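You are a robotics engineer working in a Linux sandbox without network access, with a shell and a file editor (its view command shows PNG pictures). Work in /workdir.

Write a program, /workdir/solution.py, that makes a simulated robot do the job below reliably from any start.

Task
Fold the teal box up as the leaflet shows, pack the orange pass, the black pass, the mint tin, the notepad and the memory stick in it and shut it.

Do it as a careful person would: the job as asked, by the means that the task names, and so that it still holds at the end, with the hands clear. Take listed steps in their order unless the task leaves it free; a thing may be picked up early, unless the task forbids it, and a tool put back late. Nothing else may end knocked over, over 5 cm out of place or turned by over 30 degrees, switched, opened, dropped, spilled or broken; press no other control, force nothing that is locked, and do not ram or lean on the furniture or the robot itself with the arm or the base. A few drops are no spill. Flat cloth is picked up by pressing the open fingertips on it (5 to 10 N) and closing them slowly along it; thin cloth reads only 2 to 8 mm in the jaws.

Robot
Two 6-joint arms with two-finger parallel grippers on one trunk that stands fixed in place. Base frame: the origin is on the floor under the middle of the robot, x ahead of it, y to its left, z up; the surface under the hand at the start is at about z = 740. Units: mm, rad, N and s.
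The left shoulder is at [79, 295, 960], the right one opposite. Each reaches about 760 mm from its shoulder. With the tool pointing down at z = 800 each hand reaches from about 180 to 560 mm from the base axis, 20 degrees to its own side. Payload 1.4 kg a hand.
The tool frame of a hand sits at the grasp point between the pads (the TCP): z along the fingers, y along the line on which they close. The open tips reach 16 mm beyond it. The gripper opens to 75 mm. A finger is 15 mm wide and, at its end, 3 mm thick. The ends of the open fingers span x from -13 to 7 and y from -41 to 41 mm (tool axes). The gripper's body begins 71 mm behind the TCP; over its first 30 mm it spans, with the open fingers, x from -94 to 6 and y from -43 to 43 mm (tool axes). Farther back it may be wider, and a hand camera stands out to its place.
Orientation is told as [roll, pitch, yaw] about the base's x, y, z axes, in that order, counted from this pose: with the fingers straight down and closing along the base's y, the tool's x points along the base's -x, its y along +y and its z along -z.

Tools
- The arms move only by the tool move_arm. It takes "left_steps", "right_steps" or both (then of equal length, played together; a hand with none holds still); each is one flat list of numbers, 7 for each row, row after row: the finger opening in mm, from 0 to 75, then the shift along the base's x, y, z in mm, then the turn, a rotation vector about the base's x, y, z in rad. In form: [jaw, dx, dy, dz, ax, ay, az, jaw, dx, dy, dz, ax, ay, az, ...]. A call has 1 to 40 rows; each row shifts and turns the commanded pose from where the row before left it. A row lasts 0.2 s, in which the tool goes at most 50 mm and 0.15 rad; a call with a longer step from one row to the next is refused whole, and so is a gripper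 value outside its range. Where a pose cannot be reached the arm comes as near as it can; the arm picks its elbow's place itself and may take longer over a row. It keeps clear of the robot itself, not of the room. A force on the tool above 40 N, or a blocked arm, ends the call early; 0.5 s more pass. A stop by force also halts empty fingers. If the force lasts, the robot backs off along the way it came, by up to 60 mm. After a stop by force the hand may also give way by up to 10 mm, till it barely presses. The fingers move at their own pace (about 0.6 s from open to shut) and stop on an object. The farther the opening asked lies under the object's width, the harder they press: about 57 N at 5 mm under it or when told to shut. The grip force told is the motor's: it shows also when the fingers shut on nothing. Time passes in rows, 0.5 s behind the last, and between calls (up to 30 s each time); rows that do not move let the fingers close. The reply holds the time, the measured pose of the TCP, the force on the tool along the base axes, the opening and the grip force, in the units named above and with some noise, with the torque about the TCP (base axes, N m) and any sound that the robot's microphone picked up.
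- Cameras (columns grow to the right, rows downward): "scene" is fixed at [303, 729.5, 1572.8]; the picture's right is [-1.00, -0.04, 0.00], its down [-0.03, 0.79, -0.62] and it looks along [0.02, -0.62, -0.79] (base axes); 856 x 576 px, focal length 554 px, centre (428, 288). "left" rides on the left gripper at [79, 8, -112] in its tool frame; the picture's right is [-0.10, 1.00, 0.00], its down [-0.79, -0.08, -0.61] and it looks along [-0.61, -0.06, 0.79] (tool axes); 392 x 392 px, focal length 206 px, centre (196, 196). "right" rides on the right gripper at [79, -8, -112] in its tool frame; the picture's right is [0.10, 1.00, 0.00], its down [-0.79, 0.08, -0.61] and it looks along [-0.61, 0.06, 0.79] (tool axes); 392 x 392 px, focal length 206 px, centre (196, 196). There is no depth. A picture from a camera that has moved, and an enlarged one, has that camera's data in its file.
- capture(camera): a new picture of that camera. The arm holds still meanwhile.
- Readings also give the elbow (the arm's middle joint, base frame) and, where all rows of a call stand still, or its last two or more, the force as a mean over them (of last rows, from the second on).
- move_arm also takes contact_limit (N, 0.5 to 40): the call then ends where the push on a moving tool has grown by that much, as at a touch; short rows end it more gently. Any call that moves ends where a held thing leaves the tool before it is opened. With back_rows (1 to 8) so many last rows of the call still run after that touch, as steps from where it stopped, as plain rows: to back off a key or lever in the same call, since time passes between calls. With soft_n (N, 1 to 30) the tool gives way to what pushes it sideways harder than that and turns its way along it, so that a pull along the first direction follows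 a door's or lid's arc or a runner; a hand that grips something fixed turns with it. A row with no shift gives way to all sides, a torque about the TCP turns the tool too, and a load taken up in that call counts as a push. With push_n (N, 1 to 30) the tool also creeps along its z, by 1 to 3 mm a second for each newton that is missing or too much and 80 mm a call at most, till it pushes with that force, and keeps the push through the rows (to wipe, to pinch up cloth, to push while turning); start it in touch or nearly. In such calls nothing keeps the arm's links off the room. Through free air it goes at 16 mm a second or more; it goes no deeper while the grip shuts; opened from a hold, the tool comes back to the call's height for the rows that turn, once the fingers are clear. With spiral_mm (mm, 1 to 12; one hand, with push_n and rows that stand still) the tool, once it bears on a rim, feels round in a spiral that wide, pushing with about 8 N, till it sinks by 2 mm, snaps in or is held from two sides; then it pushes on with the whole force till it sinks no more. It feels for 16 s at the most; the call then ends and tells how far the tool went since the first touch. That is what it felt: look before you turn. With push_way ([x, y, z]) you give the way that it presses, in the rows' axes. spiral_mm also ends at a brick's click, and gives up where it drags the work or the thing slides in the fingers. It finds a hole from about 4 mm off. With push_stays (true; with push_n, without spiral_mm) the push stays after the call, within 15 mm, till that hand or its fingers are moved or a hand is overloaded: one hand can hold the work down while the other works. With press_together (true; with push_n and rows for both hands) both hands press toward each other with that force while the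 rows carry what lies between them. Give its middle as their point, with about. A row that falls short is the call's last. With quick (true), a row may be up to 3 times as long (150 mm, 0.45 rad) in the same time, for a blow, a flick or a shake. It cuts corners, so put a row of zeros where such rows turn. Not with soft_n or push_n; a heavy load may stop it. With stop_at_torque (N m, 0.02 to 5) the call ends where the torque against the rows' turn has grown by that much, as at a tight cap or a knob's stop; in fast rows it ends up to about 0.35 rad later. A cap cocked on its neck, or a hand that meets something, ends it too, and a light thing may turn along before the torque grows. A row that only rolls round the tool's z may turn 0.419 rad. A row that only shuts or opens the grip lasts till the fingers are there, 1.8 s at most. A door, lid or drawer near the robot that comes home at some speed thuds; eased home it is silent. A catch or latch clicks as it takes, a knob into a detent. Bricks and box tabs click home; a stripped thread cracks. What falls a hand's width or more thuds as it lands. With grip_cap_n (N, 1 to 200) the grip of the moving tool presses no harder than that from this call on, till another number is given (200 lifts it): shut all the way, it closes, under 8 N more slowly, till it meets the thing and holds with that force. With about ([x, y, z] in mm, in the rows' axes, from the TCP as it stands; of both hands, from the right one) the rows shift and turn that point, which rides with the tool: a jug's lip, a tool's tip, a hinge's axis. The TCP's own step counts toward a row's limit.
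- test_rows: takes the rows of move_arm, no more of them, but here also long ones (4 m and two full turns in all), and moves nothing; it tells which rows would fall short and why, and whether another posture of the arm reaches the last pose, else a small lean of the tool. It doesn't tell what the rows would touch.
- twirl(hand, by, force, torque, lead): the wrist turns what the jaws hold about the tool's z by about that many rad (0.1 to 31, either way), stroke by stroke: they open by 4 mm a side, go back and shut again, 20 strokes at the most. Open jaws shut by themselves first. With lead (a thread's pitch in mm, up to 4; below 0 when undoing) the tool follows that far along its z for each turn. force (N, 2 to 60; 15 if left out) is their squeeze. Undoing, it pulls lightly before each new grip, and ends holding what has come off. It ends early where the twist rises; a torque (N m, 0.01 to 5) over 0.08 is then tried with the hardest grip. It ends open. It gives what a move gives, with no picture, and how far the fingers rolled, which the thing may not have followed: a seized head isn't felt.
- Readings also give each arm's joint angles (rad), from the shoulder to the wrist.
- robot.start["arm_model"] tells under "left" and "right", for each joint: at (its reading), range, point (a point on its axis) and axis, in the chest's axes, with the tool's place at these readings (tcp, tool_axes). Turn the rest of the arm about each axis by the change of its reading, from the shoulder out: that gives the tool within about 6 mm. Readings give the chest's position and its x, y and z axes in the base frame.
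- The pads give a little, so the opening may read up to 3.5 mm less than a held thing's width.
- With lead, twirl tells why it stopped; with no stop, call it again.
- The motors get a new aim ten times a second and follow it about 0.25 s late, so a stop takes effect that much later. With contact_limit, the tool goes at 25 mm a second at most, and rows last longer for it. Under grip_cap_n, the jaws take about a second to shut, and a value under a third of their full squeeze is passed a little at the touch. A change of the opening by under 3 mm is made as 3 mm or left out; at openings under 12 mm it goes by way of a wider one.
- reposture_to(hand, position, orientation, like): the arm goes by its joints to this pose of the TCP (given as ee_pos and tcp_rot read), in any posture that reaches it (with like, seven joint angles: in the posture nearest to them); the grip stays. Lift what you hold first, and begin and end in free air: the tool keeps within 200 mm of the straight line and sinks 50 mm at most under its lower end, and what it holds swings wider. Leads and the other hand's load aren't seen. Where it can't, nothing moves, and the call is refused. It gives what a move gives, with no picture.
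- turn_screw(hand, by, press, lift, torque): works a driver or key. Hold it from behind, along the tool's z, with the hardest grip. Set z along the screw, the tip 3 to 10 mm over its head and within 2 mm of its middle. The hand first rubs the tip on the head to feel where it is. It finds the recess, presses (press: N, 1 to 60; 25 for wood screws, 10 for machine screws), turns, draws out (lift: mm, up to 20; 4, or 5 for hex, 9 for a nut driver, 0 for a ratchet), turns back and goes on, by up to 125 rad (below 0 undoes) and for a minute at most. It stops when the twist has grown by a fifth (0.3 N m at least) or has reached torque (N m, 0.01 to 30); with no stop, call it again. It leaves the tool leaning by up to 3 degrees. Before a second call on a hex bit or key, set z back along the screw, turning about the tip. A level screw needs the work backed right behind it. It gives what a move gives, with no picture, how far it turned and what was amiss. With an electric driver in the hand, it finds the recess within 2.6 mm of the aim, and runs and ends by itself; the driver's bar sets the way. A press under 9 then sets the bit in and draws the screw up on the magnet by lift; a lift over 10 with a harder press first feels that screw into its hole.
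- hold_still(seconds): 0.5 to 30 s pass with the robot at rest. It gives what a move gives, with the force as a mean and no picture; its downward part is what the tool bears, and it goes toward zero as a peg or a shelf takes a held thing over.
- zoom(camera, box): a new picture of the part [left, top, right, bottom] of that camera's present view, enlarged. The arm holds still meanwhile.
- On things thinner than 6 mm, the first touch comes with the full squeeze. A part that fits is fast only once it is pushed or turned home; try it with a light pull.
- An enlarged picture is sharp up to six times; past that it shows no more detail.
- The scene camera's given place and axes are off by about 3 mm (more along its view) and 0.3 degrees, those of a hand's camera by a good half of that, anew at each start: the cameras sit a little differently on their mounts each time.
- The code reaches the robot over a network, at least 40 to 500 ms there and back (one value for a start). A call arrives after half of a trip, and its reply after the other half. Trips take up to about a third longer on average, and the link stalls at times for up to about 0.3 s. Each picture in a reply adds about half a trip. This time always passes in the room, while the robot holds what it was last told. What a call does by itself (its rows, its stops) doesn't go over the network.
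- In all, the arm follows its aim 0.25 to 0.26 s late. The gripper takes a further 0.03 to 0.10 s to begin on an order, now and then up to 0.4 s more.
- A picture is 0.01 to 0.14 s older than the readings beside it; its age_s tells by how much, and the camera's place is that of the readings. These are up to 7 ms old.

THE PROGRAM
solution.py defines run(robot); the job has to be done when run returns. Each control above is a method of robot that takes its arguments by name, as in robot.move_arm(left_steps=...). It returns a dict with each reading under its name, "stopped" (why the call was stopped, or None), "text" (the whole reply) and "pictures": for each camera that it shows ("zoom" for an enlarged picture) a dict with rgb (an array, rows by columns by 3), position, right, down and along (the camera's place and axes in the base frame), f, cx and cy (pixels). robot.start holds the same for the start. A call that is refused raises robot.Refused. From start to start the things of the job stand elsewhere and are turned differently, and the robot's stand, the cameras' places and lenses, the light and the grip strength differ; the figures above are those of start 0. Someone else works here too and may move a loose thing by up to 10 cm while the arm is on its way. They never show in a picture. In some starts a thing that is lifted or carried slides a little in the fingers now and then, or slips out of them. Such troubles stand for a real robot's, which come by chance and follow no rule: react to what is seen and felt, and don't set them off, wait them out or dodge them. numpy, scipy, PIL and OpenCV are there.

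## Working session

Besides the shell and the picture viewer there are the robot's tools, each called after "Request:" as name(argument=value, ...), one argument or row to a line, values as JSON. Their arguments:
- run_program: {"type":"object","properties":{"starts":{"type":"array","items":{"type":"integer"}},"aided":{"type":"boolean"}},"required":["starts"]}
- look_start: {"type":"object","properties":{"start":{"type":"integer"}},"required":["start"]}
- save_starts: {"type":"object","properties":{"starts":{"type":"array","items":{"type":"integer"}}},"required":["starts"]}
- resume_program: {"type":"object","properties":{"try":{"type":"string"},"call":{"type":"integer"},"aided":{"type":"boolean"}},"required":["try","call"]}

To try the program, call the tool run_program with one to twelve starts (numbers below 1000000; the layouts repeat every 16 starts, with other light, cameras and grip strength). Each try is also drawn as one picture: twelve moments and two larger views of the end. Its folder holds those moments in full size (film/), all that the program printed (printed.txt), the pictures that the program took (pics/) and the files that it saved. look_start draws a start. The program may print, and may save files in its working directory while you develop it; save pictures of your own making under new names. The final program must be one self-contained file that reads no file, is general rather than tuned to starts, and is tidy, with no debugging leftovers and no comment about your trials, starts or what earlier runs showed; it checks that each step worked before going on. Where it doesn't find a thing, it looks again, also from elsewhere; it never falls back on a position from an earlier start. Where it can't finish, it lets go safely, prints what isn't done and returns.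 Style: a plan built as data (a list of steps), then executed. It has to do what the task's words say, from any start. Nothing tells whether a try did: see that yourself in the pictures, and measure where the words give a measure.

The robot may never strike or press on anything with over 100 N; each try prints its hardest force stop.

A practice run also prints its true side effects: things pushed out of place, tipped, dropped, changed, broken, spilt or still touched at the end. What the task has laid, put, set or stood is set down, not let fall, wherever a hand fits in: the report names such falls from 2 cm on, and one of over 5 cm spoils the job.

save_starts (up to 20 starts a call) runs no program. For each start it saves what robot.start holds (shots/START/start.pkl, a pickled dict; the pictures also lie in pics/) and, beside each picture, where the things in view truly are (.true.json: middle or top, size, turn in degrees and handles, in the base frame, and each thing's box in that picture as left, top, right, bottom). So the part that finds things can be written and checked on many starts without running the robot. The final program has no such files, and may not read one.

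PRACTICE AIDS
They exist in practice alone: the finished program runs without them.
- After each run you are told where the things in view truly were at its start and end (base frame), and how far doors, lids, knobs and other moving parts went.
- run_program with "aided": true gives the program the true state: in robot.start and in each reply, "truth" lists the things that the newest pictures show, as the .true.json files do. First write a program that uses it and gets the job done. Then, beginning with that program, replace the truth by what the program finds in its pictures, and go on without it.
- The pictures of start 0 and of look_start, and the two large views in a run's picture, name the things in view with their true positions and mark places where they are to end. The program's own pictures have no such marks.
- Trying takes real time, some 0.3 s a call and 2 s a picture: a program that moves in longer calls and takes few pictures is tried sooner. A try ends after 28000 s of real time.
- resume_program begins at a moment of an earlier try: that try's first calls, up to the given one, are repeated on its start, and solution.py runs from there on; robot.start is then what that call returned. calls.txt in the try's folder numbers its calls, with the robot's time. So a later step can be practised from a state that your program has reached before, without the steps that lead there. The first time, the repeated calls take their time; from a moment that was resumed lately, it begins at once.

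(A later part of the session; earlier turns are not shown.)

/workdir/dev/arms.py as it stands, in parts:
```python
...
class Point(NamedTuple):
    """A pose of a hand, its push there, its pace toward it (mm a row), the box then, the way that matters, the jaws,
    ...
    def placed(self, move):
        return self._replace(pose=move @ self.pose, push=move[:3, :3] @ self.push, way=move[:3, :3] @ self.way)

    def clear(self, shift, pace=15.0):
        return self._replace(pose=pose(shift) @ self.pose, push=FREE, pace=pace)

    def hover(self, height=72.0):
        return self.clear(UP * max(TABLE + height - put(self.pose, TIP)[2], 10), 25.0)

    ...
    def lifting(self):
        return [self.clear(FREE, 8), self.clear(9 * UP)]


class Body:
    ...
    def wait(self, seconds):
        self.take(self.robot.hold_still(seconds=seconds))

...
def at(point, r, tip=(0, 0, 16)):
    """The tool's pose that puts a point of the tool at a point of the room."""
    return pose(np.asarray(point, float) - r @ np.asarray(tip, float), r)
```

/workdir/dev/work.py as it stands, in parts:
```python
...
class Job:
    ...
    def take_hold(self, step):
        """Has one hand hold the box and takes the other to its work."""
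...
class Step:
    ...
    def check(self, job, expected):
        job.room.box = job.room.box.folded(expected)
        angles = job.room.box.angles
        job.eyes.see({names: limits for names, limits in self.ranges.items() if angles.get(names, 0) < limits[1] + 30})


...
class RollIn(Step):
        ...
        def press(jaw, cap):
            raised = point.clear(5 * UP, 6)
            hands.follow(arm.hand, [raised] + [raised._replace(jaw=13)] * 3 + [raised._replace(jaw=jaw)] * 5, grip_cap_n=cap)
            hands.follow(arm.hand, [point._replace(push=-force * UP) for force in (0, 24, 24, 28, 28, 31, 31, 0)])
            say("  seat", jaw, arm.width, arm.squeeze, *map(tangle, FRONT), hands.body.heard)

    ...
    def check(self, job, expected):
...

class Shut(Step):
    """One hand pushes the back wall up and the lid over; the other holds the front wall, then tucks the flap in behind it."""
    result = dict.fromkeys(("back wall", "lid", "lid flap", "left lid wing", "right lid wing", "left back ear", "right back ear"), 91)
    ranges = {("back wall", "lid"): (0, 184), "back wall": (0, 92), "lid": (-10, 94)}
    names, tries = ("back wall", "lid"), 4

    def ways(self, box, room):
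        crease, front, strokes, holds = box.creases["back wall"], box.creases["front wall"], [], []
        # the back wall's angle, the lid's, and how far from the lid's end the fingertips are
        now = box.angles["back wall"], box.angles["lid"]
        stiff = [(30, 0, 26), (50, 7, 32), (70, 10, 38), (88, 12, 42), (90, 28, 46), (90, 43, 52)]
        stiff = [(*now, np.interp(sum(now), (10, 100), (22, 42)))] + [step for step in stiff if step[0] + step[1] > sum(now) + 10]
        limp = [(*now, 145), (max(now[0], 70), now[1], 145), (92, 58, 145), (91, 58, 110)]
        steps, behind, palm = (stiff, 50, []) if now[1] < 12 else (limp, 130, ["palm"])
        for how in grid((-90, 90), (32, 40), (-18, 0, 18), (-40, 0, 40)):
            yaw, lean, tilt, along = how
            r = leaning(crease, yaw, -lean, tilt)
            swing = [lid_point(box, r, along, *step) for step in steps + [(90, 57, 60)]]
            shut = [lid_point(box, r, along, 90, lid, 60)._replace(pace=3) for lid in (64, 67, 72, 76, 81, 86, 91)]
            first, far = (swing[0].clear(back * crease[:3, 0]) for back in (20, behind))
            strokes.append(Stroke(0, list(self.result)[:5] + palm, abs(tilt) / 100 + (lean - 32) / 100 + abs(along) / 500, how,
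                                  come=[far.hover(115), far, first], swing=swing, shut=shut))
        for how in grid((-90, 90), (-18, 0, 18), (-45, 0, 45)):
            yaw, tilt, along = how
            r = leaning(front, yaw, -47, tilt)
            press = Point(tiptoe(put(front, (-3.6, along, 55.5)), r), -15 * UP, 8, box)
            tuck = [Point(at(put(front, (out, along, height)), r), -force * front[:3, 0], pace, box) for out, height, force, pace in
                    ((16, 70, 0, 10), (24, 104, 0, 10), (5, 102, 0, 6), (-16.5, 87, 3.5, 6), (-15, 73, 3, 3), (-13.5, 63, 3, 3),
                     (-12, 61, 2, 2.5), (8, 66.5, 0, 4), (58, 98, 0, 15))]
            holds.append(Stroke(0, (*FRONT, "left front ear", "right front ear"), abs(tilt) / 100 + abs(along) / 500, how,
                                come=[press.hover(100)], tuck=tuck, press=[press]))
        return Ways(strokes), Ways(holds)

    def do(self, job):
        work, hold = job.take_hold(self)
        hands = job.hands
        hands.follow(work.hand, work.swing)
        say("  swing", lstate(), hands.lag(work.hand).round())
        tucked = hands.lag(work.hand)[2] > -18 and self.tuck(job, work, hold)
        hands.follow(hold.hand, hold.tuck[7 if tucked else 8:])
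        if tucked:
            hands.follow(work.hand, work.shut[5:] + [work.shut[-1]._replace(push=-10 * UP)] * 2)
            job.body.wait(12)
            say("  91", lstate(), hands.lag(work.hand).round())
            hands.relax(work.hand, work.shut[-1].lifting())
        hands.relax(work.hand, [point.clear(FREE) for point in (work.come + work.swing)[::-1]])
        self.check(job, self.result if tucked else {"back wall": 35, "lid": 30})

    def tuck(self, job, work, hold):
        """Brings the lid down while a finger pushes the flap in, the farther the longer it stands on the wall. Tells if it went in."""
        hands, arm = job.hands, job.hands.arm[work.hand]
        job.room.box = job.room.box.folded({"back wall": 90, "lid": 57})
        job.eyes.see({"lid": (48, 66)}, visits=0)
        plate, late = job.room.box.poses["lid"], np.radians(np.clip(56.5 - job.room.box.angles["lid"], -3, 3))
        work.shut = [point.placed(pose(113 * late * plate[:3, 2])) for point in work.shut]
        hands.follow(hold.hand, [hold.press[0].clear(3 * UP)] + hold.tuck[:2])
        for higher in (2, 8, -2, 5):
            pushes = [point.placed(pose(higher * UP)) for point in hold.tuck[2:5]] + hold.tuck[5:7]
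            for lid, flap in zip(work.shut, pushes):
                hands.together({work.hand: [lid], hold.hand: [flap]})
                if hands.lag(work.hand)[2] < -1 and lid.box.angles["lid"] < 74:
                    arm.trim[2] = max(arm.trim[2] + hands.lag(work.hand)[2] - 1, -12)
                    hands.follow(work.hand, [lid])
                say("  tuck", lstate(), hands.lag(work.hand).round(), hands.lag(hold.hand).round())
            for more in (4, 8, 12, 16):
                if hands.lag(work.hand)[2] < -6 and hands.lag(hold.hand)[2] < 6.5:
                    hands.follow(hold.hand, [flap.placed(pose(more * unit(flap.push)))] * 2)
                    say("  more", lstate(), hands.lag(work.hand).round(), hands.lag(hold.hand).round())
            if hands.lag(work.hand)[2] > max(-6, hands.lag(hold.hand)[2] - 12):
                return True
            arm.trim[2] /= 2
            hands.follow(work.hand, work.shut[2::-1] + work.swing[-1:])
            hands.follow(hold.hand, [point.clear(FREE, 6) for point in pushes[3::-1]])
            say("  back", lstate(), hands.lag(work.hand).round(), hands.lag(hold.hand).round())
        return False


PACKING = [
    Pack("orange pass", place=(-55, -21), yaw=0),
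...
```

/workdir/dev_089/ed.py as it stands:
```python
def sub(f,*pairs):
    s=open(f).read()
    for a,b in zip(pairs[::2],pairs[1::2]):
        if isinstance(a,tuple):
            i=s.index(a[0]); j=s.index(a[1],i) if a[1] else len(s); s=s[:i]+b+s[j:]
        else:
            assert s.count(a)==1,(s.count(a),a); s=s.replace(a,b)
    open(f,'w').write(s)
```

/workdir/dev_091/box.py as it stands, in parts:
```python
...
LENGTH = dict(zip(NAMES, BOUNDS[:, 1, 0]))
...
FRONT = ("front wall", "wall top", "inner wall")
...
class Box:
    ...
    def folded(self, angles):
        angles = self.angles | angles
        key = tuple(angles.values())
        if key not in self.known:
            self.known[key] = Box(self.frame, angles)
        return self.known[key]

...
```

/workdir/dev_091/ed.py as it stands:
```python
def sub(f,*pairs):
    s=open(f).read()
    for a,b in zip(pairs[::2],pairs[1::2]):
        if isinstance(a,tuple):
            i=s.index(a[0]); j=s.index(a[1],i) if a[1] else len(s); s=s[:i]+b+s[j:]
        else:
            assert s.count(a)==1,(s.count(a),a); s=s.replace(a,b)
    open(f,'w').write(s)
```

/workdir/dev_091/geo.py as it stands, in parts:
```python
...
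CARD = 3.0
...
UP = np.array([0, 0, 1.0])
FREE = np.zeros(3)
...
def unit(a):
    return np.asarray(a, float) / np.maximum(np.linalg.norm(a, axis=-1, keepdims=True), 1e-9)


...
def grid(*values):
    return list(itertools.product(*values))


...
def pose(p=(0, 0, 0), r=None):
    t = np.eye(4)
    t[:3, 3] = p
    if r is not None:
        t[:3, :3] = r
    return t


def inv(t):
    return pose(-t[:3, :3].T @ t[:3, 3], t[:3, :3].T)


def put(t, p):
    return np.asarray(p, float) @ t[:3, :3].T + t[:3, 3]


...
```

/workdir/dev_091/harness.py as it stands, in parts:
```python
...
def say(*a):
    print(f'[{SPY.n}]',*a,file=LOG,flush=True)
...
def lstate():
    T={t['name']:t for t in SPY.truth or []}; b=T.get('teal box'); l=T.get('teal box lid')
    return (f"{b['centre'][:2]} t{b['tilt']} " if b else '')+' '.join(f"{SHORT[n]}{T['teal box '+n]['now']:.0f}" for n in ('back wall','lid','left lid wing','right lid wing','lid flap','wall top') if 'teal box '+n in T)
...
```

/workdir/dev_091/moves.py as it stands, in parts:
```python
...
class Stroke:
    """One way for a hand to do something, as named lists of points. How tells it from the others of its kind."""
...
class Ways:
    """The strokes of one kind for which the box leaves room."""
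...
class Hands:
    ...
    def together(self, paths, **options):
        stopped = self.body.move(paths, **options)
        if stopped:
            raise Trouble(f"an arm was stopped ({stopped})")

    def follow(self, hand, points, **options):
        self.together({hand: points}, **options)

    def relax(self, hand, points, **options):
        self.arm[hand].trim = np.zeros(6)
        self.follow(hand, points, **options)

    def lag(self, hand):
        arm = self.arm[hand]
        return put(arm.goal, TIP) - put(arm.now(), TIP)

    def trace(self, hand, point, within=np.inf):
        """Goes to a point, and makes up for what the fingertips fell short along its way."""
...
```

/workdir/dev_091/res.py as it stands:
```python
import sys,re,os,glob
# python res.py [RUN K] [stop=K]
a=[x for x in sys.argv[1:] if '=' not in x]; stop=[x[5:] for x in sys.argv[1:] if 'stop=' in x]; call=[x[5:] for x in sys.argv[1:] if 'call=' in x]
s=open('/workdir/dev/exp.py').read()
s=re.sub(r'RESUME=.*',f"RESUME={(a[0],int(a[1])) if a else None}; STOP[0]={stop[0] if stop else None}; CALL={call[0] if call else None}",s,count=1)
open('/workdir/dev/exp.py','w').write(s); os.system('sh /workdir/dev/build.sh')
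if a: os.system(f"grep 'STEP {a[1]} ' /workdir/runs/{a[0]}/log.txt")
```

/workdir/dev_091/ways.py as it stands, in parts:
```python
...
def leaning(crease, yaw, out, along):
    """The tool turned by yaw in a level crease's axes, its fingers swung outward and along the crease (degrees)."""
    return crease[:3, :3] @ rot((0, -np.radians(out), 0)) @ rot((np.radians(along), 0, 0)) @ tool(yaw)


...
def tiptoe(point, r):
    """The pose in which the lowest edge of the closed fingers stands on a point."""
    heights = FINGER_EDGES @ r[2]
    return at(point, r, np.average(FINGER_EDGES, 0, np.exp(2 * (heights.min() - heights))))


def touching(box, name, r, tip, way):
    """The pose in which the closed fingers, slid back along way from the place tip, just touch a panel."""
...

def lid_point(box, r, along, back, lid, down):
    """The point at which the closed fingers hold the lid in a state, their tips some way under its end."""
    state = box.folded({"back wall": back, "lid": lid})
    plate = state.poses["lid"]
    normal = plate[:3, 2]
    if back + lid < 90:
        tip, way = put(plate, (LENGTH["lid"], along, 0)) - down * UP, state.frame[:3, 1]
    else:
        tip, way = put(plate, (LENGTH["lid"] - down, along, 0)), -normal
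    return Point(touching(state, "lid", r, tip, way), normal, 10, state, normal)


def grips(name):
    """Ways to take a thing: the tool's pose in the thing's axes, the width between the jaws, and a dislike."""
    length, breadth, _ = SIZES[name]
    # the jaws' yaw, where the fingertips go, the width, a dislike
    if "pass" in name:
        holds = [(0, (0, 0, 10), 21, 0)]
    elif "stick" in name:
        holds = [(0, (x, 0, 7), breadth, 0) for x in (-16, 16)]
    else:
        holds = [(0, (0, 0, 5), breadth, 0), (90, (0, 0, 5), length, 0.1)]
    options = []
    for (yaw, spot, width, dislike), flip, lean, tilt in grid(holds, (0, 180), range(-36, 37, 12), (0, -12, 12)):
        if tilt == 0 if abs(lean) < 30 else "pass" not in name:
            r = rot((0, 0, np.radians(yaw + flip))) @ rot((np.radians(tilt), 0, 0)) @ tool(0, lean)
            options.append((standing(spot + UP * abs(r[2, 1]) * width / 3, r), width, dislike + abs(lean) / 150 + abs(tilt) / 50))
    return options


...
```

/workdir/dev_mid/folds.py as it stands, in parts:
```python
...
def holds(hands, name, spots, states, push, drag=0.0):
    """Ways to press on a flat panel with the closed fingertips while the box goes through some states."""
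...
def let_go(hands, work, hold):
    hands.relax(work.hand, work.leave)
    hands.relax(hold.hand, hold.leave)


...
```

```bash
cd /workdir/dev; cat > /tmp/e.py <<'E'
from ed import sub
sub('work.py',
('        for higher in (2, 8, -2, 5):','PACKING = ['),
'''        hands.trace(work.hand, work.shut[0], 1)
        hands.trace(hold.hand, hold.tuck[2], 1.5)
        say("  tuck", lstate(), hands.lag(work.hand).round(), hands.lag(hold.hand).round())
        for lid, flap in zip(work.shut[1:], hold.tuck[3:7]):
            hands.together({work.hand: [lid], hold.hand: [flap]})
            say("  tuck", lstate(), hands.lag(work.hand).round(), hands.lag(hold.hand).round())
        for more in (3, 6, 9, 12, 16):
            if blocked():
                hands.follow(work.hand, work.shut[3:4])
                hands.follow(hold.hand, [flap.placed(pose(more * unit(flap.push)))] * 2)
                hands.follow(work.hand, [lid])
                say("  more", lstate(), hands.lag(work.hand).round(), hands.lag(hold.hand).round())
        return not blocked()


''',
'''        hands, arm = job.hands, job.hands.arm[work.hand]
        job.room.box = job.room.box.folded({"back wall": 90, "lid": 57})
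''','''        def blocked():
            return hands.lag(work.hand)[2] < max(-6, abs(hands.lag(hold.hand)[2]) - 12)

        hands = job.hands
        job.room.box = job.room.box.folded({"back wall": 90, "lid": 57})
''',
'hands.follow(hold.hand, hold.tuck[7 if tucked else 8:])','hands.relax(hold.hand, hold.tuck[7:])',
('            tuck = [Point(at(put(front, (out, along','            holds.append('),
'''            tuck = [Point(at(put(front, (out, along, height)), r), -force * front[:3, 0], pace, box, UP) for out, height, force, pace in tucking]
''',
'''        for how in grid((-90, 90), (-18, 0, 18), (-45, 0, 45)):
            yaw, tilt, along = how
            r = leaning(front''','''        flap = inv(front) @ box.folded({"back wall": 90, "lid": 64}).poses["lid flap"]
        # how far the fingertips are out from the front wall and how high, their push, the pace
        tucking = [(16, 70, 0, 10), (*put(flap, (48, 0, -26))[::2], 0, 10), (*put(flap, (38.5, 0, -10))[::2], 0, 6), (-16.5, 90, 3.5, 6),
                   (-15, 76, 3.5, 3), (-13.5, 65, 3, 3), (-12, 61, 2, 2.5), (8, 66.5, 0, 4), (58, 98, 0, 15)]
        for how in grid((-90, 90), (-18, 0, 18), (-45, 0, 45)):
            yaw, tilt, along = how
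            r = leaning(front''')
E
./py /tmp/e.py; python res.py 091_start109 36; cat eyes.py
```

```text
[740] STEP 36 Shut lid t 1628 cpu 57

# ---------------------------------------------------------------- seeing the box in any state

def edge_marks(spacing=6.0):
    """Points on the panels' edges: the panel, the point and the outward normal in its axes, and whether the edge is cut."""
    flat, marks = Box(np.eye(4)), []
    for k, (name, (parent, _, _, outline)) in enumerate(PANELS.items()):
        children = [j for j, panel in enumerate(PANELS.values()) if panel[0] == name]
        corners = np.c_[outline, np.zeros(len(outline))]
        for a, b in zip(corners, np.roll(corners, -1, 0)):
            length, out = np.linalg.norm(b - a), np.cross(UP, unit(b - a))
            for p in a + np.outer(np.linspace(4, length - 4, int(length / spacing)), unit(b - a)):
                shared = (flat.distances(put(flat.poses[name], p))[children] < 0.1).any()
                on_tab = name == "inner wall" and p[0] > 50 and 38 < abs(p[1]) < 79
                if length > 8 and not shared and not on_tab:
                    marks.append((k, p, out, parent is None or p[0] > 0.01))
    return [np.array(column) for column in zip(*marks)]


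def lineage(name):
    return [name] + lineage(PANELS[name][0]) if name else []


MARK_PANEL, MARK_POINT, MARK_OUT, MARK_CUT = edge_marks()
CARRIES = np.array([[crease in lineage(name) for crease in NAMES[1:]] for name in NAMES])


def placed_marks(box):
    """The edge marks and their outward normals in the room."""
    r = box.stack[MARK_PANEL, :3, :3]
    return np.einsum("njk,nk->nj", r, MARK_POINT) + box.stack[MARK_PANEL, :3, 3], np.einsum("njk,nk->nj", r, MARK_OUT)


def silhouette(box, view, camera, scale=1, some=True):
    mask = np.zeros(view.teal[::scale, ::scale].shape, np.uint8)
    corners = put(inv(camera), box.corners())
    px = (view.project(corners, np.eye(4)) * 16 / scale).astype(np.int32)
    for polygon in px[(corners[..., 2].min(1) > 5) & some]:
        cv2.fillConvexPoly(mask, cv2.convexHull(polygon), 1, shift=4)
    return mask


def in_sight(box, points, own, eye):
    """Whether the eye sees each point past all panels but its own."""
    local = box.local(np.r_[points, [eye]])
    start, way = local[:-1], local[-1] - local[:-1]
    t = -start[..., 2] / np.where(np.abs(way[..., 2]) < 1e-6, 1e-6, way[..., 2])
    hit = start[..., :2] + t[..., None] * way[..., :2]
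    blocked = (t > 0) & (t < 1) & ((hit > BOUNDS[:, 0, :2]) & (hit < BOUNDS[:, 1, :2])).all(-1)
    blocked[np.arange(len(points)), own] = False
    return ~blocked.any(1)


class Edges:
    """The box's edge marks as one camera sees them."""

    def __init__(self, box, view, camera):
        self.box, self.view, self.camera = box, view, camera
        self.points, self.out = placed_marks(box)
        self.normal = box.stack[MARK_PANEL, :3, 2]
        self.ray = unit(camera[:3, 3] - self.points)
        self.px = view.project(self.points, camera)
        self.seen = view.inside(self.px, 5) & (sample(view.hidden, self.px) < 0.1)
        rims = np.flatnonzero(self.seen & MARK_CUT & (self.points[:, 2] > TABLE + 9) & (dot(self.out, self.ray) > 0.45))
        self.rims = rims[in_sight(box, self.points[rims], MARK_PANEL[rims], camera[:3, 3])]

    def match(self, reach):
        """Finds the outline and the brown rims near where they should be: marks, points, pixels, normals, marks looked for."""
        view, along = self.view, np.cross(self.normal, self.out)
        tangent = view.project(self.points + along, self.camera) - self.px
        n = unit(tangent[:, ::-1] * (1, -1))
        across = unit(np.cross(along, self.ray))
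        size = dot(view.project(self.points + across, self.camera) - self.px, n)
        mask = silhouette(self.box, view, self.camera)
        behind, before = (sample(mask, self.px + side * n * (3 + 2 * np.abs(size))[:, None]) for side in (-1, 1))
        side = np.where(behind > before, 1, -1)
        n, across = n * side[:, None], across * (side * np.sign(size))[:, None]
        outline = np.flatnonzero(self.seen & (np.abs(behind - before) > 0.9) & (~MARK_CUT | (dot(across, self.out) > 0.1))
                                 & (sample(mask, self.px + n * (1.5 + 1.2 * np.abs(size))[:, None]) < 0.5))
        rims = self.rims[(behind * before)[self.rims] > 0.9]
        face = np.where(MARK_CUT[:, None], self.normal * np.sign(dot(self.normal, self.ray))[:, None], across)
        reach = round(max(2.5, reach * np.median(np.r_[np.abs(size[outline]), 1])))
        i, ends = teal_ends(view, self.px[outline] + n[outline] * np.abs(size[outline, None]), n[outline], reach)
        j, lines = brown_lines(view, self.px[rims], n[rims], tangent[rims], reach)
        marks = np.r_[outline[i], rims[j]]
        points = np.r_[(self.points + face * CARD / 2)[outline[i]], self.points[rims[j]]]
        return marks, points, np.r_[ends, lines], n[marks], np.r_[outline, rims]


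def teal_ends(view, px, n, reach):
    """Where the teal gives way to something lighter along each normal: which were found, and their pixels."""
    steps = np.arange(-reach - 4, reach + 4.01, 0.5)
    lines = px[:, None] + steps[:, None] * n[:, None]
    tint, teal, warmth, shown = (sliding_window_view(values, 17, 1) for values in (
        sample(view.tint, lines), sample(view.teal, lines) > 0.5, sample(view.warmth, lines), view.inside(lines) & (sample(view.hidden, lines) < 0.5)))
    ends = teal[..., 3:9].all(-1) & ~teal[..., 9:].any(-1) & shown.all(-1) & (warmth[..., 12:].mean(-1) > 0.36)
    found = np.flatnonzero(ends.any(1))
    k = np.where(ends, np.abs(steps[8:-8]), np.inf)[found].argmin(1)
    high, low = tint[found, k, 1:5].mean(1, keepdims=True), tint[found, k, 14:].mean(1, keepdims=True).clip(0)
    share = np.clip((tint[found, k, 3:14] - low) / np.maximum(high - low, 1), 0, 1).sum(1)
    return found, px[found] + n[found] * (steps[k + 3] - 0.25 + 0.5 * share)[:, None]


def brown_lines(view, px, n, tangent, reach):
    """Where a brown line on teal crosses each normal: which were found, and their pixels."""
    steps = np.arange(-reach - 3, reach + 3.01, 0.5)
    lines = px[:, None] + steps[:, None] * n[:, None]
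    ridge = sliding_window_view(np.mean([sample(view.ridge, lines + mm * tangent[:, None]) for mm in (-3, -1, 1, 3)], 0), 13, 1)
    k = (ridge[..., 3:10].mean(-1) * (1 - 0.3 * np.abs(steps[6:-6]) / reach)).argmax(1)
    ridge = ridge[np.arange(len(k)), k]
    found = np.flatnonzero((ridge[:, 4:9].max(1) > 0.08) & (k > 0) & (k < len(steps) - 13))
    middle = (ridge[found] ** 2 @ np.arange(13) / 2) / (ridge[found] ** 2).sum(1)
    return found, px[found] + n[found] * (steps[k[found]] + middle)[:, None]


def prepare(view, arms, box):
    """Marks in a picture where the arms may be, and what speaks for and against the box."""
    for centres in arms:
        local = put(inv(view.pose), centres)
        for part in PARTS:
            part = [k for k in part if local[k, 2] > 20]
            if part:
                cloud = local[part, None] + (RADII[part] + 4 + local[part, 2] / 80)[:, None, None] * SPIKES
                cv2.fillConvexPoly(view.hidden, cv2.convexHull(view.project(cloud.reshape(-1, 3), np.eye(4)).astype(np.int32)), 1)
    kernel = cv2.getStructuringElement(cv2.MORPH_ELLIPSE, (11, 11))
    solid = cv2.morphologyEx(view.teal, cv2.MORPH_CLOSE, kernel)
    view.ridge = cv2.morphologyEx(view.warmth, cv2.MORPH_TOPHAT, kernel) * solid
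    for slot in put(box.frame, SLOTS) if box.angles["front wall"] < 75 else ():
        if in_sight(box, slot, 0, view.pose[:3, 3]).any() and put(inv(view.pose), slot)[:, 2].min() > 20:
            cv2.fillConvexPoly(view.ridge, cv2.convexHull(view.project(slot).astype(np.int32)), 0)
    view.near_ridge = cv2.GaussianBlur(cv2.dilate(np.clip(view.ridge / 0.12 - 0.4, 0, 1), np.ones((5, 5))), (0, 0), 2)
    view.vote = (solid - (1 - solid) * (1 - view.hidden) * np.clip(view.red / 50 - 0.4, 0, 1))[::2, ::2].copy()


SLOTS = [grid((side * 35, side * 82), (-91, -79), [CARD]) for side in (-1, 1)]
SPIKES = unit(np.array([p for p in grid(*[(-1, 0, 1)] * 3) if any(p)], float))
_F = len(FINGER_BALLS)
PARTS = [range(_F), range(_F, FINGERS), range(FINGERS, FINGERS + 12), range(FINGERS + 12, FINGERS + 16), range(FINGERS + 16, FINGERS + 20),
         range(FINGERS + 20, FINGERS + 22), range(FINGERS + 21, FINGERS + 28)]


def likeness(box, views):
    """How well a state of the box explains the pictures (about mm2 of card)."""
    total = 0.0
    for view in views:
        edges = Edges(box, view, view.pose)
        total += (view.vote * silhouette(box, view, view.pose, 2)).sum() * view.grain
        total += 40 * (sample(view.near_ridge, edges.px[edges.rims]) - 0.3).sum()
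    return total


def varied(box, change):
    """The box with its place, its yaw and its angles changed (mm and degrees)."""
    frame = flat_pose(*(box.frame[:2, 3] + change[:2]), yaw_of(box.frame) + np.radians(change[2]))
    return Box(frame, {name: box.angles[name] + d for name, d in zip(NAMES[1:], change[3:])})


def search(box, views, ranges):
    """The state near a given one that looks most like the pictures, trying some angles over their whole ranges."""
    for view in views:
        view.grain = (2 * np.linalg.norm(view.pose[:3, 3] - box.frame[:3, 3]) / view.f) ** 2
    best = (likeness(box, views), box)
    better = lambda states: max([best] + [(likeness(state, views), state) for state in states], key=score_of)
    for step in (10, 4, 2):
        for _ in range(20):
            last, best = best, better(varied(best[1], side * step * way) for way in np.eye(3, 17) * [[1], [1], [0.3]] for side in (-1, 1))
            if best is last:
                break
        for names, (low, high) in ranges.items():
            names = np.atleast_1d(names)
            best = better(best[1].folded(dict.fromkeys(names, angle / len(names))) for angle in np.arange(low, high + 1, 3 + step / 2))
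    return best[1]


def correction(view, errors):
    return pose(errors[:3]) @ turn(view.pivot, errors[3:], 1)


def fit(start, expected, spread, views):
    """Fits the box, and small errors of the cameras, to the edges. Returns the box, its covariance, the cameras' corrections, and the marks sought and found."""
    loose = np.concatenate([spread, *[view.spread for view in views]])
    x = np.zeros(len(loose))
    x[:17] = np.r_[start.frame[:2, 3] - expected.frame[:2, 3], np.degrees(wrap(yaw_of(start.frame) - yaw_of(expected.frame))),
                   [start.angles[name] - expected.angles[name] for name in NAMES[1:]]]
    for reach in (12, 8, 5, 4, 3):
        box = varied(expected, x[:17])
        creases = np.array([box.creases[name] for name in NAMES[1:]])
        rows, offs, found, sought = [], [], [], []
        for k, view in enumerate(views):
            own = slice(17 + 6 * k, 23 + 6 * k)
            camera = correction(view, x[own]) @ view.pose
            marks, points, px, n, wanted = Edges(box, view, camera).match(reach)
            local = put(inv(camera), points)
            pull = np.c_[n, -dot(n, local[:, :2]) / local[:, 2]] * view.f / local[:, 2:] @ camera[:3, :3].T
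            row = np.zeros((len(marks), len(x)))
            row[:, :3] = np.c_[pull[:, :2], np.radians(np.cross(points - box.frame[:3, 3], pull)[:, 2])]
            row[:, 3:17] = np.radians(dot(np.cross(points[:, None] - creases[:, :3, 3], creases[:, :3, 1]), pull[:, None])) * CARRIES[MARK_PANEL[marks]]
            row[:, own] = -np.c_[pull, np.cross(points - view.pivot, pull)]
            noise = np.hypot(0.5, 0.5 * view.f / local[:, 2])
            rows.append(row / noise[:, None])
            offs.append(dot(px - view.project(points, camera), n) / noise)
            found.append(marks)
            sought.append(wanted)
        rows, offs, found, sought = map(np.concatenate, (rows, offs, found, sought))
        step = np.zeros(len(x))
        for _ in range(4):
            weights = 0.25 / (1 + ((offs - rows @ step) / (reach - 1)) ** 2) ** 2
            covariance = np.linalg.inv(rows.T * weights @ rows + np.diag(loose ** -2.0))
            step = covariance @ (rows.T @ (weights * offs) - x / loose ** 2)
        x += step
    good = np.abs(offs - rows @ step) < 2
    count = lambda marks: np.bincount(MARK_PANEL[marks], minlength=len(NAMES))
    corrections = [correction(view, errors) for view, errors in zip(views, x[17:].reshape(-1, 6))]
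    return varied(expected, x[:17]), covariance[:17, :17], corrections, count(sought), count(found[good])
```

Request:
resume_program(
  try="091_start109",
  call=740,
  aided=true,
)

```text
start 109: the program ran to its end; ended at 1735 s after 44 calls; force stops 0; side effects: none; picture: runs/093_start109/film.png
truly, at the start (base frame, mm): teal box middle [382.0, -137.0, 741.0], turned 31.0 degrees; orange pass middle [371.0, -456.0, 748.0], turned -34.0 degrees; teal box inside top [381.0, -136.0, 743.0], turned 31.0 degrees; black pass middle [572.0, -341.0, 748.0], turned 129.0 degrees; mint tin middle [492.0, 338.0, 749.0], turned -11.0 degrees; notepad middle [458.0, 226.0, 749.0], turned -91.0 degrees; memory stick middle [537.0, 448.0, 749.0], turned -5.0 degrees; teal box left side middle [268.0, -205.0, 741.0], turned to 0.0 degrees (shut 90.0, open 0.0); teal box left front ear middle [328.0, -306.0, 741.0], turned to -0.0 degrees (shut 90.0, open 0.0); teal box front wall middle [443.0, -239.0, 741.0], turned to -0.0 degrees (shut 90.0, open 0.0); teal box wall top middle [458.0, -264.0, 741.0], turned to -0.0 degrees (shut 90.0, open 0.0); teal box left back ear middle [208.0, -104.0, 741.0], turned to 0.0 degrees (shut 90.0, open 0.0); teal box back wall middle [322.0, -35.0, 741.0], turned to -0.0 degrees (shut 90.0, open 0.0); teal box inner wall middle [473.0, -289.0, 741.0], turned to -0.0 degrees (shut 90.0, open 0.0); teal box right side middle [497.0, -69.0, 741.0], turned to 0.0 degrees (shut 90.0, open 0.0); teal box right front ear middle [557.0, -170.0, 741.0], turned to -0.0 degrees (shut 90.0, open 0.0)
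truly, at the end (base frame, mm): teal box middle [394.0, -26.0, 741.0], turned 0.0 degrees; green lanyard head middle [300.0, -789.0, 795.0], turned -90.0 degrees; teal box wall top middle [394.0, -115.0, 795.0], turned to 90.5 degrees (shut 90.0, open 0.0); teal box front wall middle [394.0, -118.0, 768.0], turned to 89.5 degrees (shut 90.0, open 0.0); teal box inner wall middle [394.0, -111.0, 768.0], turned to 88.7 degrees (shut 90.0, open 0.0)
truly, parts that move: teal box left side turns from 90 (shut) to 0 (open) degrees: 0 at the start, 0 to 90 on the way, 90 at the end; teal box left front ear turns from 90 (shut) to 0 (open) degrees: -0 at the start, -0 to 89.8 on the way, 89.7 at the end; teal box front wall turns from 90 (shut) to 0 (open) degrees: -0 at the start, -0 to 90.2 on the way, 89.5 at the end; teal box wall top turns from 90 (shut) to 0 (open) degrees: -0 at the start, -0 to 90.6 on the way, 90.5 at the end; teal box left back ear turns from 90 (shut) to 0 (open) degrees: 0 at the start, 0 to 90.7 on the way, 90.7 at the end; teal box back wall turns from 90 (shut) to 0 (open) degrees: -0 at the start, -0 to 90.5 on the way, 87.8 at the end; teal box inner wall turns from 90 (shut) to 0 (open) degrees: -0 at the start, -0 to 88.7 on the way, 88.7 at the end; teal box right side turns from 90 (shut) to 0 (open) degrees: 0 at the start, 0 to 89.7 on the way, 89.7 at the end
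```

```bash
cd /workdir/runs; d=$(ls -d 0* | tail -1); echo $d; cut -c1-200 $d/log.txt | head -40
```

```text
093_start109
[740] STEP 36 Shut lid t 1628 cpu 0
[740]  settle [1.0] l(-90, 40, 0, 0) r(90, 0, 0) 
[745]  see lrs 410/589 382,-36,0 e2,-1,0 l-1,0,2 r1,-3,1
[749]   swing [394.0, -44.0] t0 B90 Lid57 Lw90 Rw94 Fl68 T91 [ 2.  3. -3.]
[752]  see lrs 143/229 382,-36,0 e1,0,0 l0,2,0 r0,-4,-4 Lid58~0(57)
[755]   tuck [394.0, -44.0] t0 B90 Lid63 Lw90 Rw94 Fl68 T90 [ 2.  1. -2.] [-0. -1. -1.]
[756]   tuck [394.0, -34.0] t0 B87 Lid72 Lw90 Rw94 Fl91 T90 [ 2.  0. -1.] [-0. -6. -3.]
[757]   tuck [394.0, -29.0] t0 Lid78 Lw90 Rw94 Fl82 T90 [ 2. -2.  2.] [ 1. -6. -2.]
[758]   tuck [394.0, -29.0] t0 Lid78 Lw90 Rw94 Fl82 T90 [ 3. -4. -3.] [ 1. -4. -2.]
[759]   tuck [394.0, -29.0] t0 Lid75 Lw90 Rw94 Fl86 T90 [  2.  -2. -13.] [ 1. -3. -1.]
[762]   more [394.0, -29.0] t0 Lid75 Lw90 Rw94 Fl90 T90 [  1.  -0. -14.] [ 1. -2.  0.]
[765]   more [394.0, -29.0] t0 Lid75 Lw90 Rw94 Fl90 T90 [  1.  -0. -14.] [1. 1. 1.]
[768]   more [394.0, -29.0] t0 Lid75 Lw90 Rw94 Fl94 T90 [  1.  -0. -14.] [1. 2. 2.]
[771]   more [394.0, -26.0] t0 Lid85 Lw90 Rw94 Fl92 T90 [ 1. -0. -1.] [ 3. -1.  1.]
[774]   91 [394.0, -26.0] t0 Lid94 Lw90 Rw93 Fl85 T90 [2. 0. 2.]
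[780]  see lrs 415/559 382,-20,0 e2,-1,0 l-1,3,0 r2,-4,0 B179~4 B94~1 Lid86~4(94)! Fl91~3(85)
[782]  see lrsr 523/692 381,-20,0 e2,-2,0 l-1,4,0 r1,-5,1 r1,0,1 B181~0(182) B89~1(88) Lid91~1(94) Fl91~3(85)
[784] END cpu 2 clock 1735.3
```

```bash
cd /workdir/dev; grep -n "FINGER_EDGES =" -A3 *.py | head; cat > /tmp/e.py <<'E'
from ed import sub
sub('work.py',
('        flap = inv(front) @ box.folded','        for how in grid((-90, 90), (-18, 0, 18), (-45, 0, 45)):'),
'''        # the lid's angle, the flap's, the spot on the flap, the gap to it, the push, the pace
        rest = min(box.angles["lid flap"], 84)
        bending = [(64, rest, 44, 26, 0, 10), (64, rest, 34, 8, 0, 6), (64, rest + 8, 34, 0, 1, 5), (64, 98, 33, 0, 2.5, 5),
                   (67, 108, 29, 0, 3.5, 4), (72, 107, 29, 0, 3, 3), (76, 105, 28, 0, 3, 3)]
''',
('            tuck = [Point(at(put(front, (out, along','        return Ways(strokes), Ways(holds)'),
'''            up, *rim = [Point(at(put(front, (out, along, height)), r), -force * front[:3, 0], pace, box)
                        for out, height, force, pace in ((16, 70, 0, 10), (-12, 61, 2, 2.5), (8, 66.5, 0, 4), (58, 98, 0, 15))]
            tuck = []
            for lid, bend, spot, off, force, pace in bending:
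                flap = box.folded({"back wall": 90, "lid": lid, "lid flap": bend}).poses["lid flap"]
                toe = at(put(flap, (spot, -along, -CARD / 2 - off)), r, (6 * np.sign(r[2, 0]), 0, 16))
                tuck.append(Point(toe, force * flap[:3, 2], pace, box, UP))
            holds.append(Stroke(0, (*FRONT, "left front ear", "right front ear"), abs(tilt) / 100 + abs(along) / 500, how,
                                come=[press.hover(100)], rise=[up] + tuck[:2], tuck=tuck[2:] + rim[:1], leave=rim[1:], press=[press]))
''',
'hands.relax(hold.hand, hold.tuck[7:])','hands.relax(hold.hand, hold.leave)',
'[hold.press[0].clear(3 * UP)] + hold.tuck[:2])','[hold.press[0].clear(3 * UP)] + hold.rise[:2])',
'''        hands.trace(hold.hand, hold.tuck[2], 1.5)
        say("  tuck", lstate(), hands.lag(work.hand).round(), hands.lag(hold.hand).round())
        for lid, flap in zip(work.shut[1:], hold.tuck[3:7]):''','''        hands.trace(hold.hand, hold.rise[2], 1.5)
        hands.follow(hold.hand, hold.tuck[:2])
        say("  tuck", lstate(), hands.lag(work.hand).round(), hands.lag(hold.hand).round())
        for lid, flap in zip(work.shut[1:], hold.tuck[2:]):''')
E
./py /tmp/e.py; python res.py 091_start109 36
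```

```text
room.py:19:FINGER_EDGES = np.array([(x, side * np.interp(-z, (-16, 0, 15, 40, 55), (3, 6, 12, 22, 30)), z) for z in _Z for side in (-1, 1)
room.py-20-                         for x in (6.5, -np.interp(-z, (-16, 0, 20, 40, 55), (6, 18, 38, 60, 100)))])
room.py-21-
room.py-22-
[740] STEP 36 Shut lid t 1628 cpu 57
```

Request:
resume_program(
  try="091_start109",
  call=740,
  aided=true,
)

```text
start 109: the program ran to its end; ended at 1960 s after 173 calls; force stops 0; side effects: none; picture: runs/094_start109/film.png
truly, at the start (base frame, mm): teal box middle [382.0, -137.0, 741.0], turned 31.0 degrees; orange pass middle [371.0, -456.0, 748.0], turned -34.0 degrees; teal box inside top [381.0, -136.0, 743.0], turned 31.0 degrees; black pass middle [572.0, -341.0, 748.0], turned 129.0 degrees; mint tin middle [492.0, 338.0, 749.0], turned -11.0 degrees; notepad middle [458.0, 226.0, 749.0], turned -91.0 degrees; memory stick middle [537.0, 448.0, 749.0], turned -5.0 degrees; teal box left side middle [268.0, -205.0, 741.0], turned to 0.0 degrees (shut 90.0, open 0.0); teal box left front ear middle [328.0, -306.0, 741.0], turned to -0.0 degrees (shut 90.0, open 0.0); teal box front wall middle [443.0, -239.0, 741.0], turned to -0.0 degrees (shut 90.0, open 0.0); teal box wall top middle [458.0, -264.0, 741.0], turned to -0.0 degrees (shut 90.0, open 0.0); teal box left back ear middle [208.0, -104.0, 741.0], turned to 0.0 degrees (shut 90.0, open 0.0); teal box back wall middle [322.0, -35.0, 741.0], turned to -0.0 degrees (shut 90.0, open 0.0); teal box inner wall middle [473.0, -289.0, 741.0], turned to -0.0 degrees (shut 90.0, open 0.0); teal box right side middle [497.0, -69.0, 741.0], turned to 0.0 degrees (shut 90.0, open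 0.0); teal box right front ear middle [557.0, -170.0, 741.0], turned to -0.0 degrees (shut 90.0, open 0.0)
truly, at the end (base frame, mm): teal box middle [387.0, -10.0, 741.0], turned -3.0 degrees; orange pass middle [332.0, -31.0, 751.0], turned -2.0 degrees; teal box inside top [387.0, -8.0, 743.0], turned -3.0 degrees; black pass middle [441.0, -43.0, 751.0], turned 179.0 degrees; mint tin middle [352.0, 48.0, 752.0], turned 177.0 degrees; notepad middle [428.0, 42.0, 752.0], turned 176.0 degrees; memory stick middle [384.0, -24.0, 752.0], turned -93.0 degrees; teal box left lid wing middle [289.0, 73.0, 864.0], turned to 90.0 degrees (shut 90.0, open 0.0); teal box left side middle [281.0, -5.0, 768.0], turned to 90.0 degrees (shut 90.0, open 0.0); teal box lid flap middle [390.0, 48.0, 963.0], turned to 33.1 degrees (shut 90.0, open 0.0); teal box lid middle [392.0, 89.0, 866.0], turned to 54.5 degrees (shut 90.0, open 0.0); teal box wall top middle [383.0, -98.0, 795.0], turned to 90.2 degrees (shut 90.0, open 0.0); teal box left back ear middle [314.0, 82.0, 768.0], turned to 89.3 degrees (shut 90.0, open 0.0); teal box inner wall middle [384.0, -94.0, 768.0], turned to 89.0 degrees (shut 90.0, open 0.0); teal box front wall middle [383.0, -102.0, 768.0], turned to 89.5 degrees (shut 90.0, open 0.0); teal box back wall middle [392.0, 98.0, 763.0], turned to 52.2 degrees (shut 90.0, open 0.0)
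truly, parts that move: teal box left side turns from 90 (shut) to 0 (open) degrees: 0 at the start, 0 to 90 on the way, 90 at the end; teal box left front ear turns from 90 (shut) to 0 (open) degrees: -0 at the start, -0 to 90 on the way, 90 at the end; teal box front wall turns from 90 (shut) to 0 (open) degrees: -0 at the start, -0 to 90.5 on the way, 89.5 at the end; teal box wall top turns from 90 (shut) to 0 (open) degrees: -0 at the start, -0 to 90.6 on the way, 90.2 at the end; teal box left back ear turns from 90 (shut) to 0 (open) degrees: 0 at the start, 0 to 90.7 on the way, 89.3 at the end; teal box back wall turns from 90 (shut) to 0 (open) degrees: -0 at the start, -0 to 90.5 on the way, 52.2 at the end; teal box inner wall turns from 90 (shut) to 0 (open) degrees: -0 at the start, -0 to 89 on the way, 89 at the end; teal box right side turns from 90 (shut) to 0 (open) degrees: 0 at the start, 0 to 89.4 on the way, 89.3 at the end
EXC
```

```bash
cd /workdir/runs; d=$(ls -d 0* | tail -1); echo $d; cut -c1-200 $d/log.txt | head -40; grep "STEP 36" 091_*/log.txt | cut -c1-40
```

```text
094_start109
[740] STEP 36 Shut lid t 1628 cpu 0
[740]  settle [1.0] l(-90, 40, 0, 0) r(90, 0, 0) 
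[745]  see lrs 410/589 382,-36,0 e2,-1,0 l-1,0,2 r1,-3,1
[749]   swing [394.0, -44.0] t0 B90 Lid57 Lw90 Rw94 Fl68 T91 [ 2.  3. -4.]
[752]  see lrs 142/232 382,-36,0 e2,0,0 l0,2,0 r0,-4,-4 Lid58~0(57)
[757]   tuck [394.0, -40.0] t0 B86 Lid70 Lw90 Rw94 Fl92 T90 [ 2.  1. -0.] [ 1. -2.  2.]
[758]   tuck [393.0, -31.0] t0 B86 Lid75 Lw90 Rw94 Fl87 T90 [ 3. -2.  4.] [ 1. -5.  0.]
[759]   tuck [393.0, -29.0] t0 Lid79 Lw90 Rw94 Fl81 T90 [ 3. -3.  4.] [ 1. -7. -5.]
[760]   tuck [393.0, -29.0] t0 Lid79 Lw90 Rw94 Fl80 T90 [ 4. -5. -3.] [  1.  -9. -12.]
[761]   tuck [393.0, -29.0] t0 Lid77 Lw90 Rw94 Fl79 T90 [  3.  -4. -10.] [ -5.  -6. -12.]
[764]   more [392.0, -24.0] t0 Lid82 Lw90 Rw94 Fl65 T90 [0. 0. 0.] [-3. -6. -8.]
[767]   91 [392.0, -24.0] t0 Lid88 Lw90 Rw94 Fl13 T90 [ 1.  3. -6.]
[773]  see lrs 267/448 379,-17,0 e1,-1,0 l0,3,1 r2,-3,-1 B108~0(108) B55~1(53) Lid53~1(55) Fl91~3(33)!
[775]  see lrsl 336/590 380,-17,0 e2,-1,0 l0,3,1 r2,-3,-1 l-3,-1,-1 B109~0(108) B54~1(53) Lid54~1(55) Fl91~3(33)!
[775]  settle [1.0] l(-90, 32, 0, 0) r(90, 0, 0) 
[780]  see lrs 228/397 379,-17,0 e1,0,0 l0,2,0 r1,-2,-1 Fl91~3(33)!
[783]   swing [392.0, -24.0] t0 B85 Lid66 Lw90 Rw93 Fl33 T90 [ 2. -1.  4.]
[786]  see lrs 126/244 379,-14,0 e1,3,0 l0,-1,1 r0,-3,-3 Lid48~1(66)! B90~0(85) Fl90~3(33)!
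[793]   tuck [392.0, -19.0] t0 B85 Lid73 Lw90 Rw93 Fl55 T90 [ 1. -5.  1.] [-1. 21.  8.]
[794]   tuck [392.0, -19.0] t0 B85 Lid73 Lw90 Rw93 Fl65 T90 [ 1. -7. -4.] [-1. 21.  8.]
[795]   tuck [392.0, -19.0] t0 B86 Lid75 Lw90 Rw93 Fl69 T90 [ 1. -8. -9.] [-2. 17.  4.]
[796]   tuck [392.0, -19.0] t0 B86 Lid77 Lw90 Rw93 Fl69 T90 [  1.  -8. -10.] [-2. 16.  4.]
[797]   tuck [392.0, -19.0] t0 B86 Lid80 Lw90 Rw93 Fl62 T90 [  2.  -8. -13.] [-6. 17.  5.]
[800]   more [391.0, -19.0] t0 B86 Lid80 Lw90 Rw93 Fl64 T90 [  3.  -8. -12.] [-5. 20.  7.]
[803]   more [390.0, -18.0] t0 Lid79 Lw90 Rw93 Fl68 T90 [  3.  -8. -14.] [-4. 20.  6.]
[806]   more [390.0, -17.0] t0 Lid78 Lw90 Rw93 Fl72 T90 [  4.  -8. -16.] [-3. 20.  6.]
[809]   more [390.0, -17.0] t0 Lid77 Lw90 Rw93 Fl78 T90 [  3.  -7. -17.] [-3. 20.  7.]
[812]   more [390.0, -17.0] t0 Lid76 Lw90 Rw93 Fl84 T90 [  4.  -7. -18.] [-3. 21.  6.]
[817]  see lrs 244/418 377,-9,-1 e0,0,0 l0,1,1 r1,-2,0 B107~0(107) B57~1(52) Lid50~1(54)
[817]  settle [1.0] l(-90, 32, 0, 0) r(90, 0, 0) 
[822]  see lrs 230/411 377,-9,-1 e0,0,0 l1,1,1 r1,-2,0 Fl91~3(33)!
[825]   swing [390.0, -17.0] t0 B84 Lid66 Lw90 Rw92 Fl33 T90 [ 4. -1.  3.]
[828]  see lrs 125/245 377,-7,-1 e1,2,0 l0,-1,2 r0,-3,-3 Lid47~1(66)! B90~0(84) Fl89~3(33)!
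[835]   tuck [390.0, -14.0] t0 B85 Lid72 Lw90 Rw92 Fl57 T90 [ 3. -4. -0.] [-1. 21.  7.]
[836]   tuck [390.0, -14.0] t0 B85 Lid72 Lw90 Rw92 Fl71 T90 [ 3. -7. -6.] [-1. 19.  8.]
[837]   tuck [390.0, -14.0] t0 B86 Lid74 Lw90 Rw92 Fl72 T90 [  3.  -8. -10.] [-0. 15.  4.]
[838]   tuck [390.0, -14.0] t0 B86 Lid77 Lw90 Rw92 Fl72 T90 [  3.  -7. -11.] [-0. 14.  4.]
[839]   tuck [390.0, -14.0] t0 B87 Lid79 Lw90 Rw92 Fl65 T90 [  4.  -7. -14.] [-6. 17.  5.]
[842]   more [389.0, -13.0] t0 B87 Lid79 Lw90 Rw92 Fl71 T90 [  4.  -7. -16.] [-6. 17.  5.]
[845]   more [389.0, -13.0] t0 B87 Lid78 Lw90 Rw92 Fl74 T90 [  5.  -7. -16.] [-5. 18.  6.]
091_start103/log.txt:[746] STEP 36 Shut 
091_start109/log.txt:[740] STEP 36 Shut 
091_start116/log.txt:[828] STEP 36 Shut 
091_start61/log.txt:[747] STEP 36 Shut l
091_start67/log.txt:[716] STEP 36 Shut l
091_start69/log.txt:[701] STEP 36 Shut l
091_start71/log.txt:[684] STEP 36 Shut l
091_start72/log.txt:[704] STEP 36 Shut l
091_start73/log.txt:[780] STEP 36 Shut l
091_start75/log.txt:[655] STEP 36 Shut l
091_start77/log.txt:[709] STEP 36 Shut l
091_start79/log.txt:[724] STEP 36 Shut l
```

```bash
cd /workdir/dev; cat > /tmp/e.py <<'E'
from ed import sub
sub('ways.py',('def lid_point','def grips'),'''def lid_point(box, r, along, back, lid, down, jaw):
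    """The point at which the leading finger holds the lid in a state, its tip some way under the lid's end."""
    state = box.folded({"back wall": back, "lid": lid})
    plate, rear = state.poses["lid"], state.frame[:3, 1]
    normal = plate[:3, 2]
    if back + lid < 90:
        tip, way = put(plate, (LENGTH["lid"], along, 0)) - down * UP, rear
    else:
        tip, way = put(plate, (LENGTH["lid"] - down, along, 0)), -normal
    opened = pose(jaw / 2 * r[:, 1] * np.sign(r[:, 1] @ rear))
    return Point(opened @ touching(state, "lid", r, tip, way), normal * (1 + jaw / 50), 10, state, normal, jaw)


''')
sub('work.py',('class Shut(Step)','PACKING = ['),'''class Shut(Step):
    """One hand pushes the back wall up and the lid over, and backs the wall with its second finger.
    The other hand holds the front wall, then tucks the flap in behind it."""
    result = dict.fromkeys(("back wall", "lid", "lid flap", "left lid wing", "right lid wing", "left back ear", "right back ear"), 91)
    ranges = {("back wall", "lid"): (0, 184), "back wall": (0, 92), "lid": (-10, 94)}
    names, tries = ("back wall", "lid"), 4

    def ways(self, box, room):
        return Ways(list(self.swings(box))), Ways(list(self.tucks(box)))

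    def swings(self, box):
        crease, now = box.creases["back wall"], (box.angles["back wall"], box.angles["lid"])
        # the back wall's angle, the lid's, how far from the lid's end the fingertip is, the jaws
        stiff = [(30, 0, 26, 0), (50, 7, 32, 0), (70, 10, 38, 0), (88, 12, 42, 0), (90, 20, 65, 25), (90, 30, 85, 50), (90, 43, 98, 75)]
        stiff = [(*now, np.interp(sum(now), (10, 100), (22, 42)), 0)] + [step for step in stiff if step[0] + step[1] > sum(now) + 10]
        limp = [(*now, 145, 0), (max(now[0], 70), now[1], 145, 0), (92, 55, 145, 0), (91, 55, 130, 25), (90, 55, 115, 50)]
        steps, behind, palm = (stiff, 50, []) if now[1] < 12 else (limp, 130, ["palm"])
        for how in grid((-90, 90), (-18, 0, 18), (-40, 0, 40)):
            yaw, tilt, along = how
            r = leaning(crease, yaw, -33, tilt)
            swing = [lid_point(box, r, along, *step) for step in steps + [(90, 57, 103, 75)]]
            shut = [lid_point(box, r, along, 90, lid, LENGTH["lid"] - 64 / np.sin(np.radians(lid)), 75)._replace(pace=2.5) for lid in (64, 69, 74, 79, 83, 91)]
            first, far = (swing[0].clear(back * crease[:3, 0]) for back in (20, behind))
            yield Stroke(0, list(self.result)[:5] + palm, abs(tilt) / 100 + abs(along) / 500, how, come=[far.hover(115), far, first], swing=swing, shut=shut)

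    def tucks(self, box):
        front, rest = box.creases["front wall"], min(box.angles["lid flap"], 84)
        # the lid's angle, the flap's, the fingertips' gap from it, the pace
        bending = [(64, rest, 34, 10), (64, rest, 10, 6), (64, rest + 10, 0, 4), (64, 100, 0, 3), (64, 114, 0, 3), (69, 114, 0, 4), (74, 112, 0, 4), (79, 106, 0, 4)]
        for how in grid((-90, 90), (-18, 0, 18), (-45, 0, 45)):
            yaw, tilt, along = how
            r, bend = leaning(front, yaw, -47, tilt), []
            for lid, angle, off, pace in bending:
                flap = box.folded({"back wall": 90, "lid": lid, "lid flap": angle}).poses["lid flap"]
                bend.append(Point(at(put(flap, (26 + off / 4, -along, -2 - off)), r), (angle - rest) / 6 * flap[:3, 2], pace, box))
            press = Point(tiptoe(put(front, (-3.6, along, 55.5)), r), -15 * UP, 8, box)
            up, last, *leave = [Point(at(put(front, (out, along, height)), r), -force * front[:3, 0], pace, box)
                                for out, height, force, pace in ((22, 72, 0, 10), (-12, 61, 2, 2.5), (8, 66.5, 0, 4), (58, 98, 0, 15))]
            yield Stroke(0, (*FRONT, "left front ear", "right front ear"), abs(tilt) / 100 + abs(along) / 500, how,
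                         come=[press.hover(100)], rise=[up, bend[0]], bend=bend[1:5], tuck=bend[5:] + [last], leave=leave, press=[press])

    def do(self, job):
        work, hold = job.take_hold(self)
        hands = job.hands
        hands.follow(work.hand, work.swing)
        say("  swing", lstate(), hands.lag(work.hand).round())
        tucked = hands.lag(work.hand)[2] > -14 and self.tuck(job, work, hold)
        hands.follow(hold.hand, hold.leave)
        if tucked:
            hands.follow(work.hand, work.shut[-1:] + [work.shut[-1]._replace(push=-12 * UP)] * 2)
            job.body.wait(12)
            say("  91", lstate(), hands.lag(work.hand).round())
            hands.relax(work.hand, work.shut[-1].lifting())
        hands.relax(work.hand, [point.clear(FREE) for point in (work.come + work.swing)[::-1]])
        self.check(job, self.result if tucked else {"back wall": 35, "lid": 30})

    def tuck(self, job, work, hold):
        """Bends the flap in and brings the lid down; where the flap stands on the wall, it is pushed farther. Tells if it went in."""
        def squeeze(lid, flap):
            hands.together({work.hand: [lid._replace(push=1.5 * lid.push - 0.6 * flap.push * (1, 1, 0))], hold.hand: [flap]})
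            say("  tuck", lstate(), hands.lag(work.hand).round(), hands.lag(hold.hand).round())

        hands = job.hands
        hands.follow(hold.hand, [hold.press[0].clear(3 * UP)] + hold.rise)
        hands.trace(work.hand, work.shut[0], 1)
        for lid, flap in zip(work.shut[:1] * 3 + work.shut, hold.bend + hold.tuck):
            squeeze(lid, flap)
        for more in (4, 8, 12, 16):
            if hands.lag(work.hand)[2] < -6:
                for point in (work.shut[2], lid):
                    squeeze(point, flap.placed(pose(more * unit(flap.push))))
        return hands.lag(work.hand)[2] > -6


''')
E
./py /tmp/e.py; python res.py 091_start109 36
```

```text
[740] STEP 36 Shut lid t 1628 cpu 57
```

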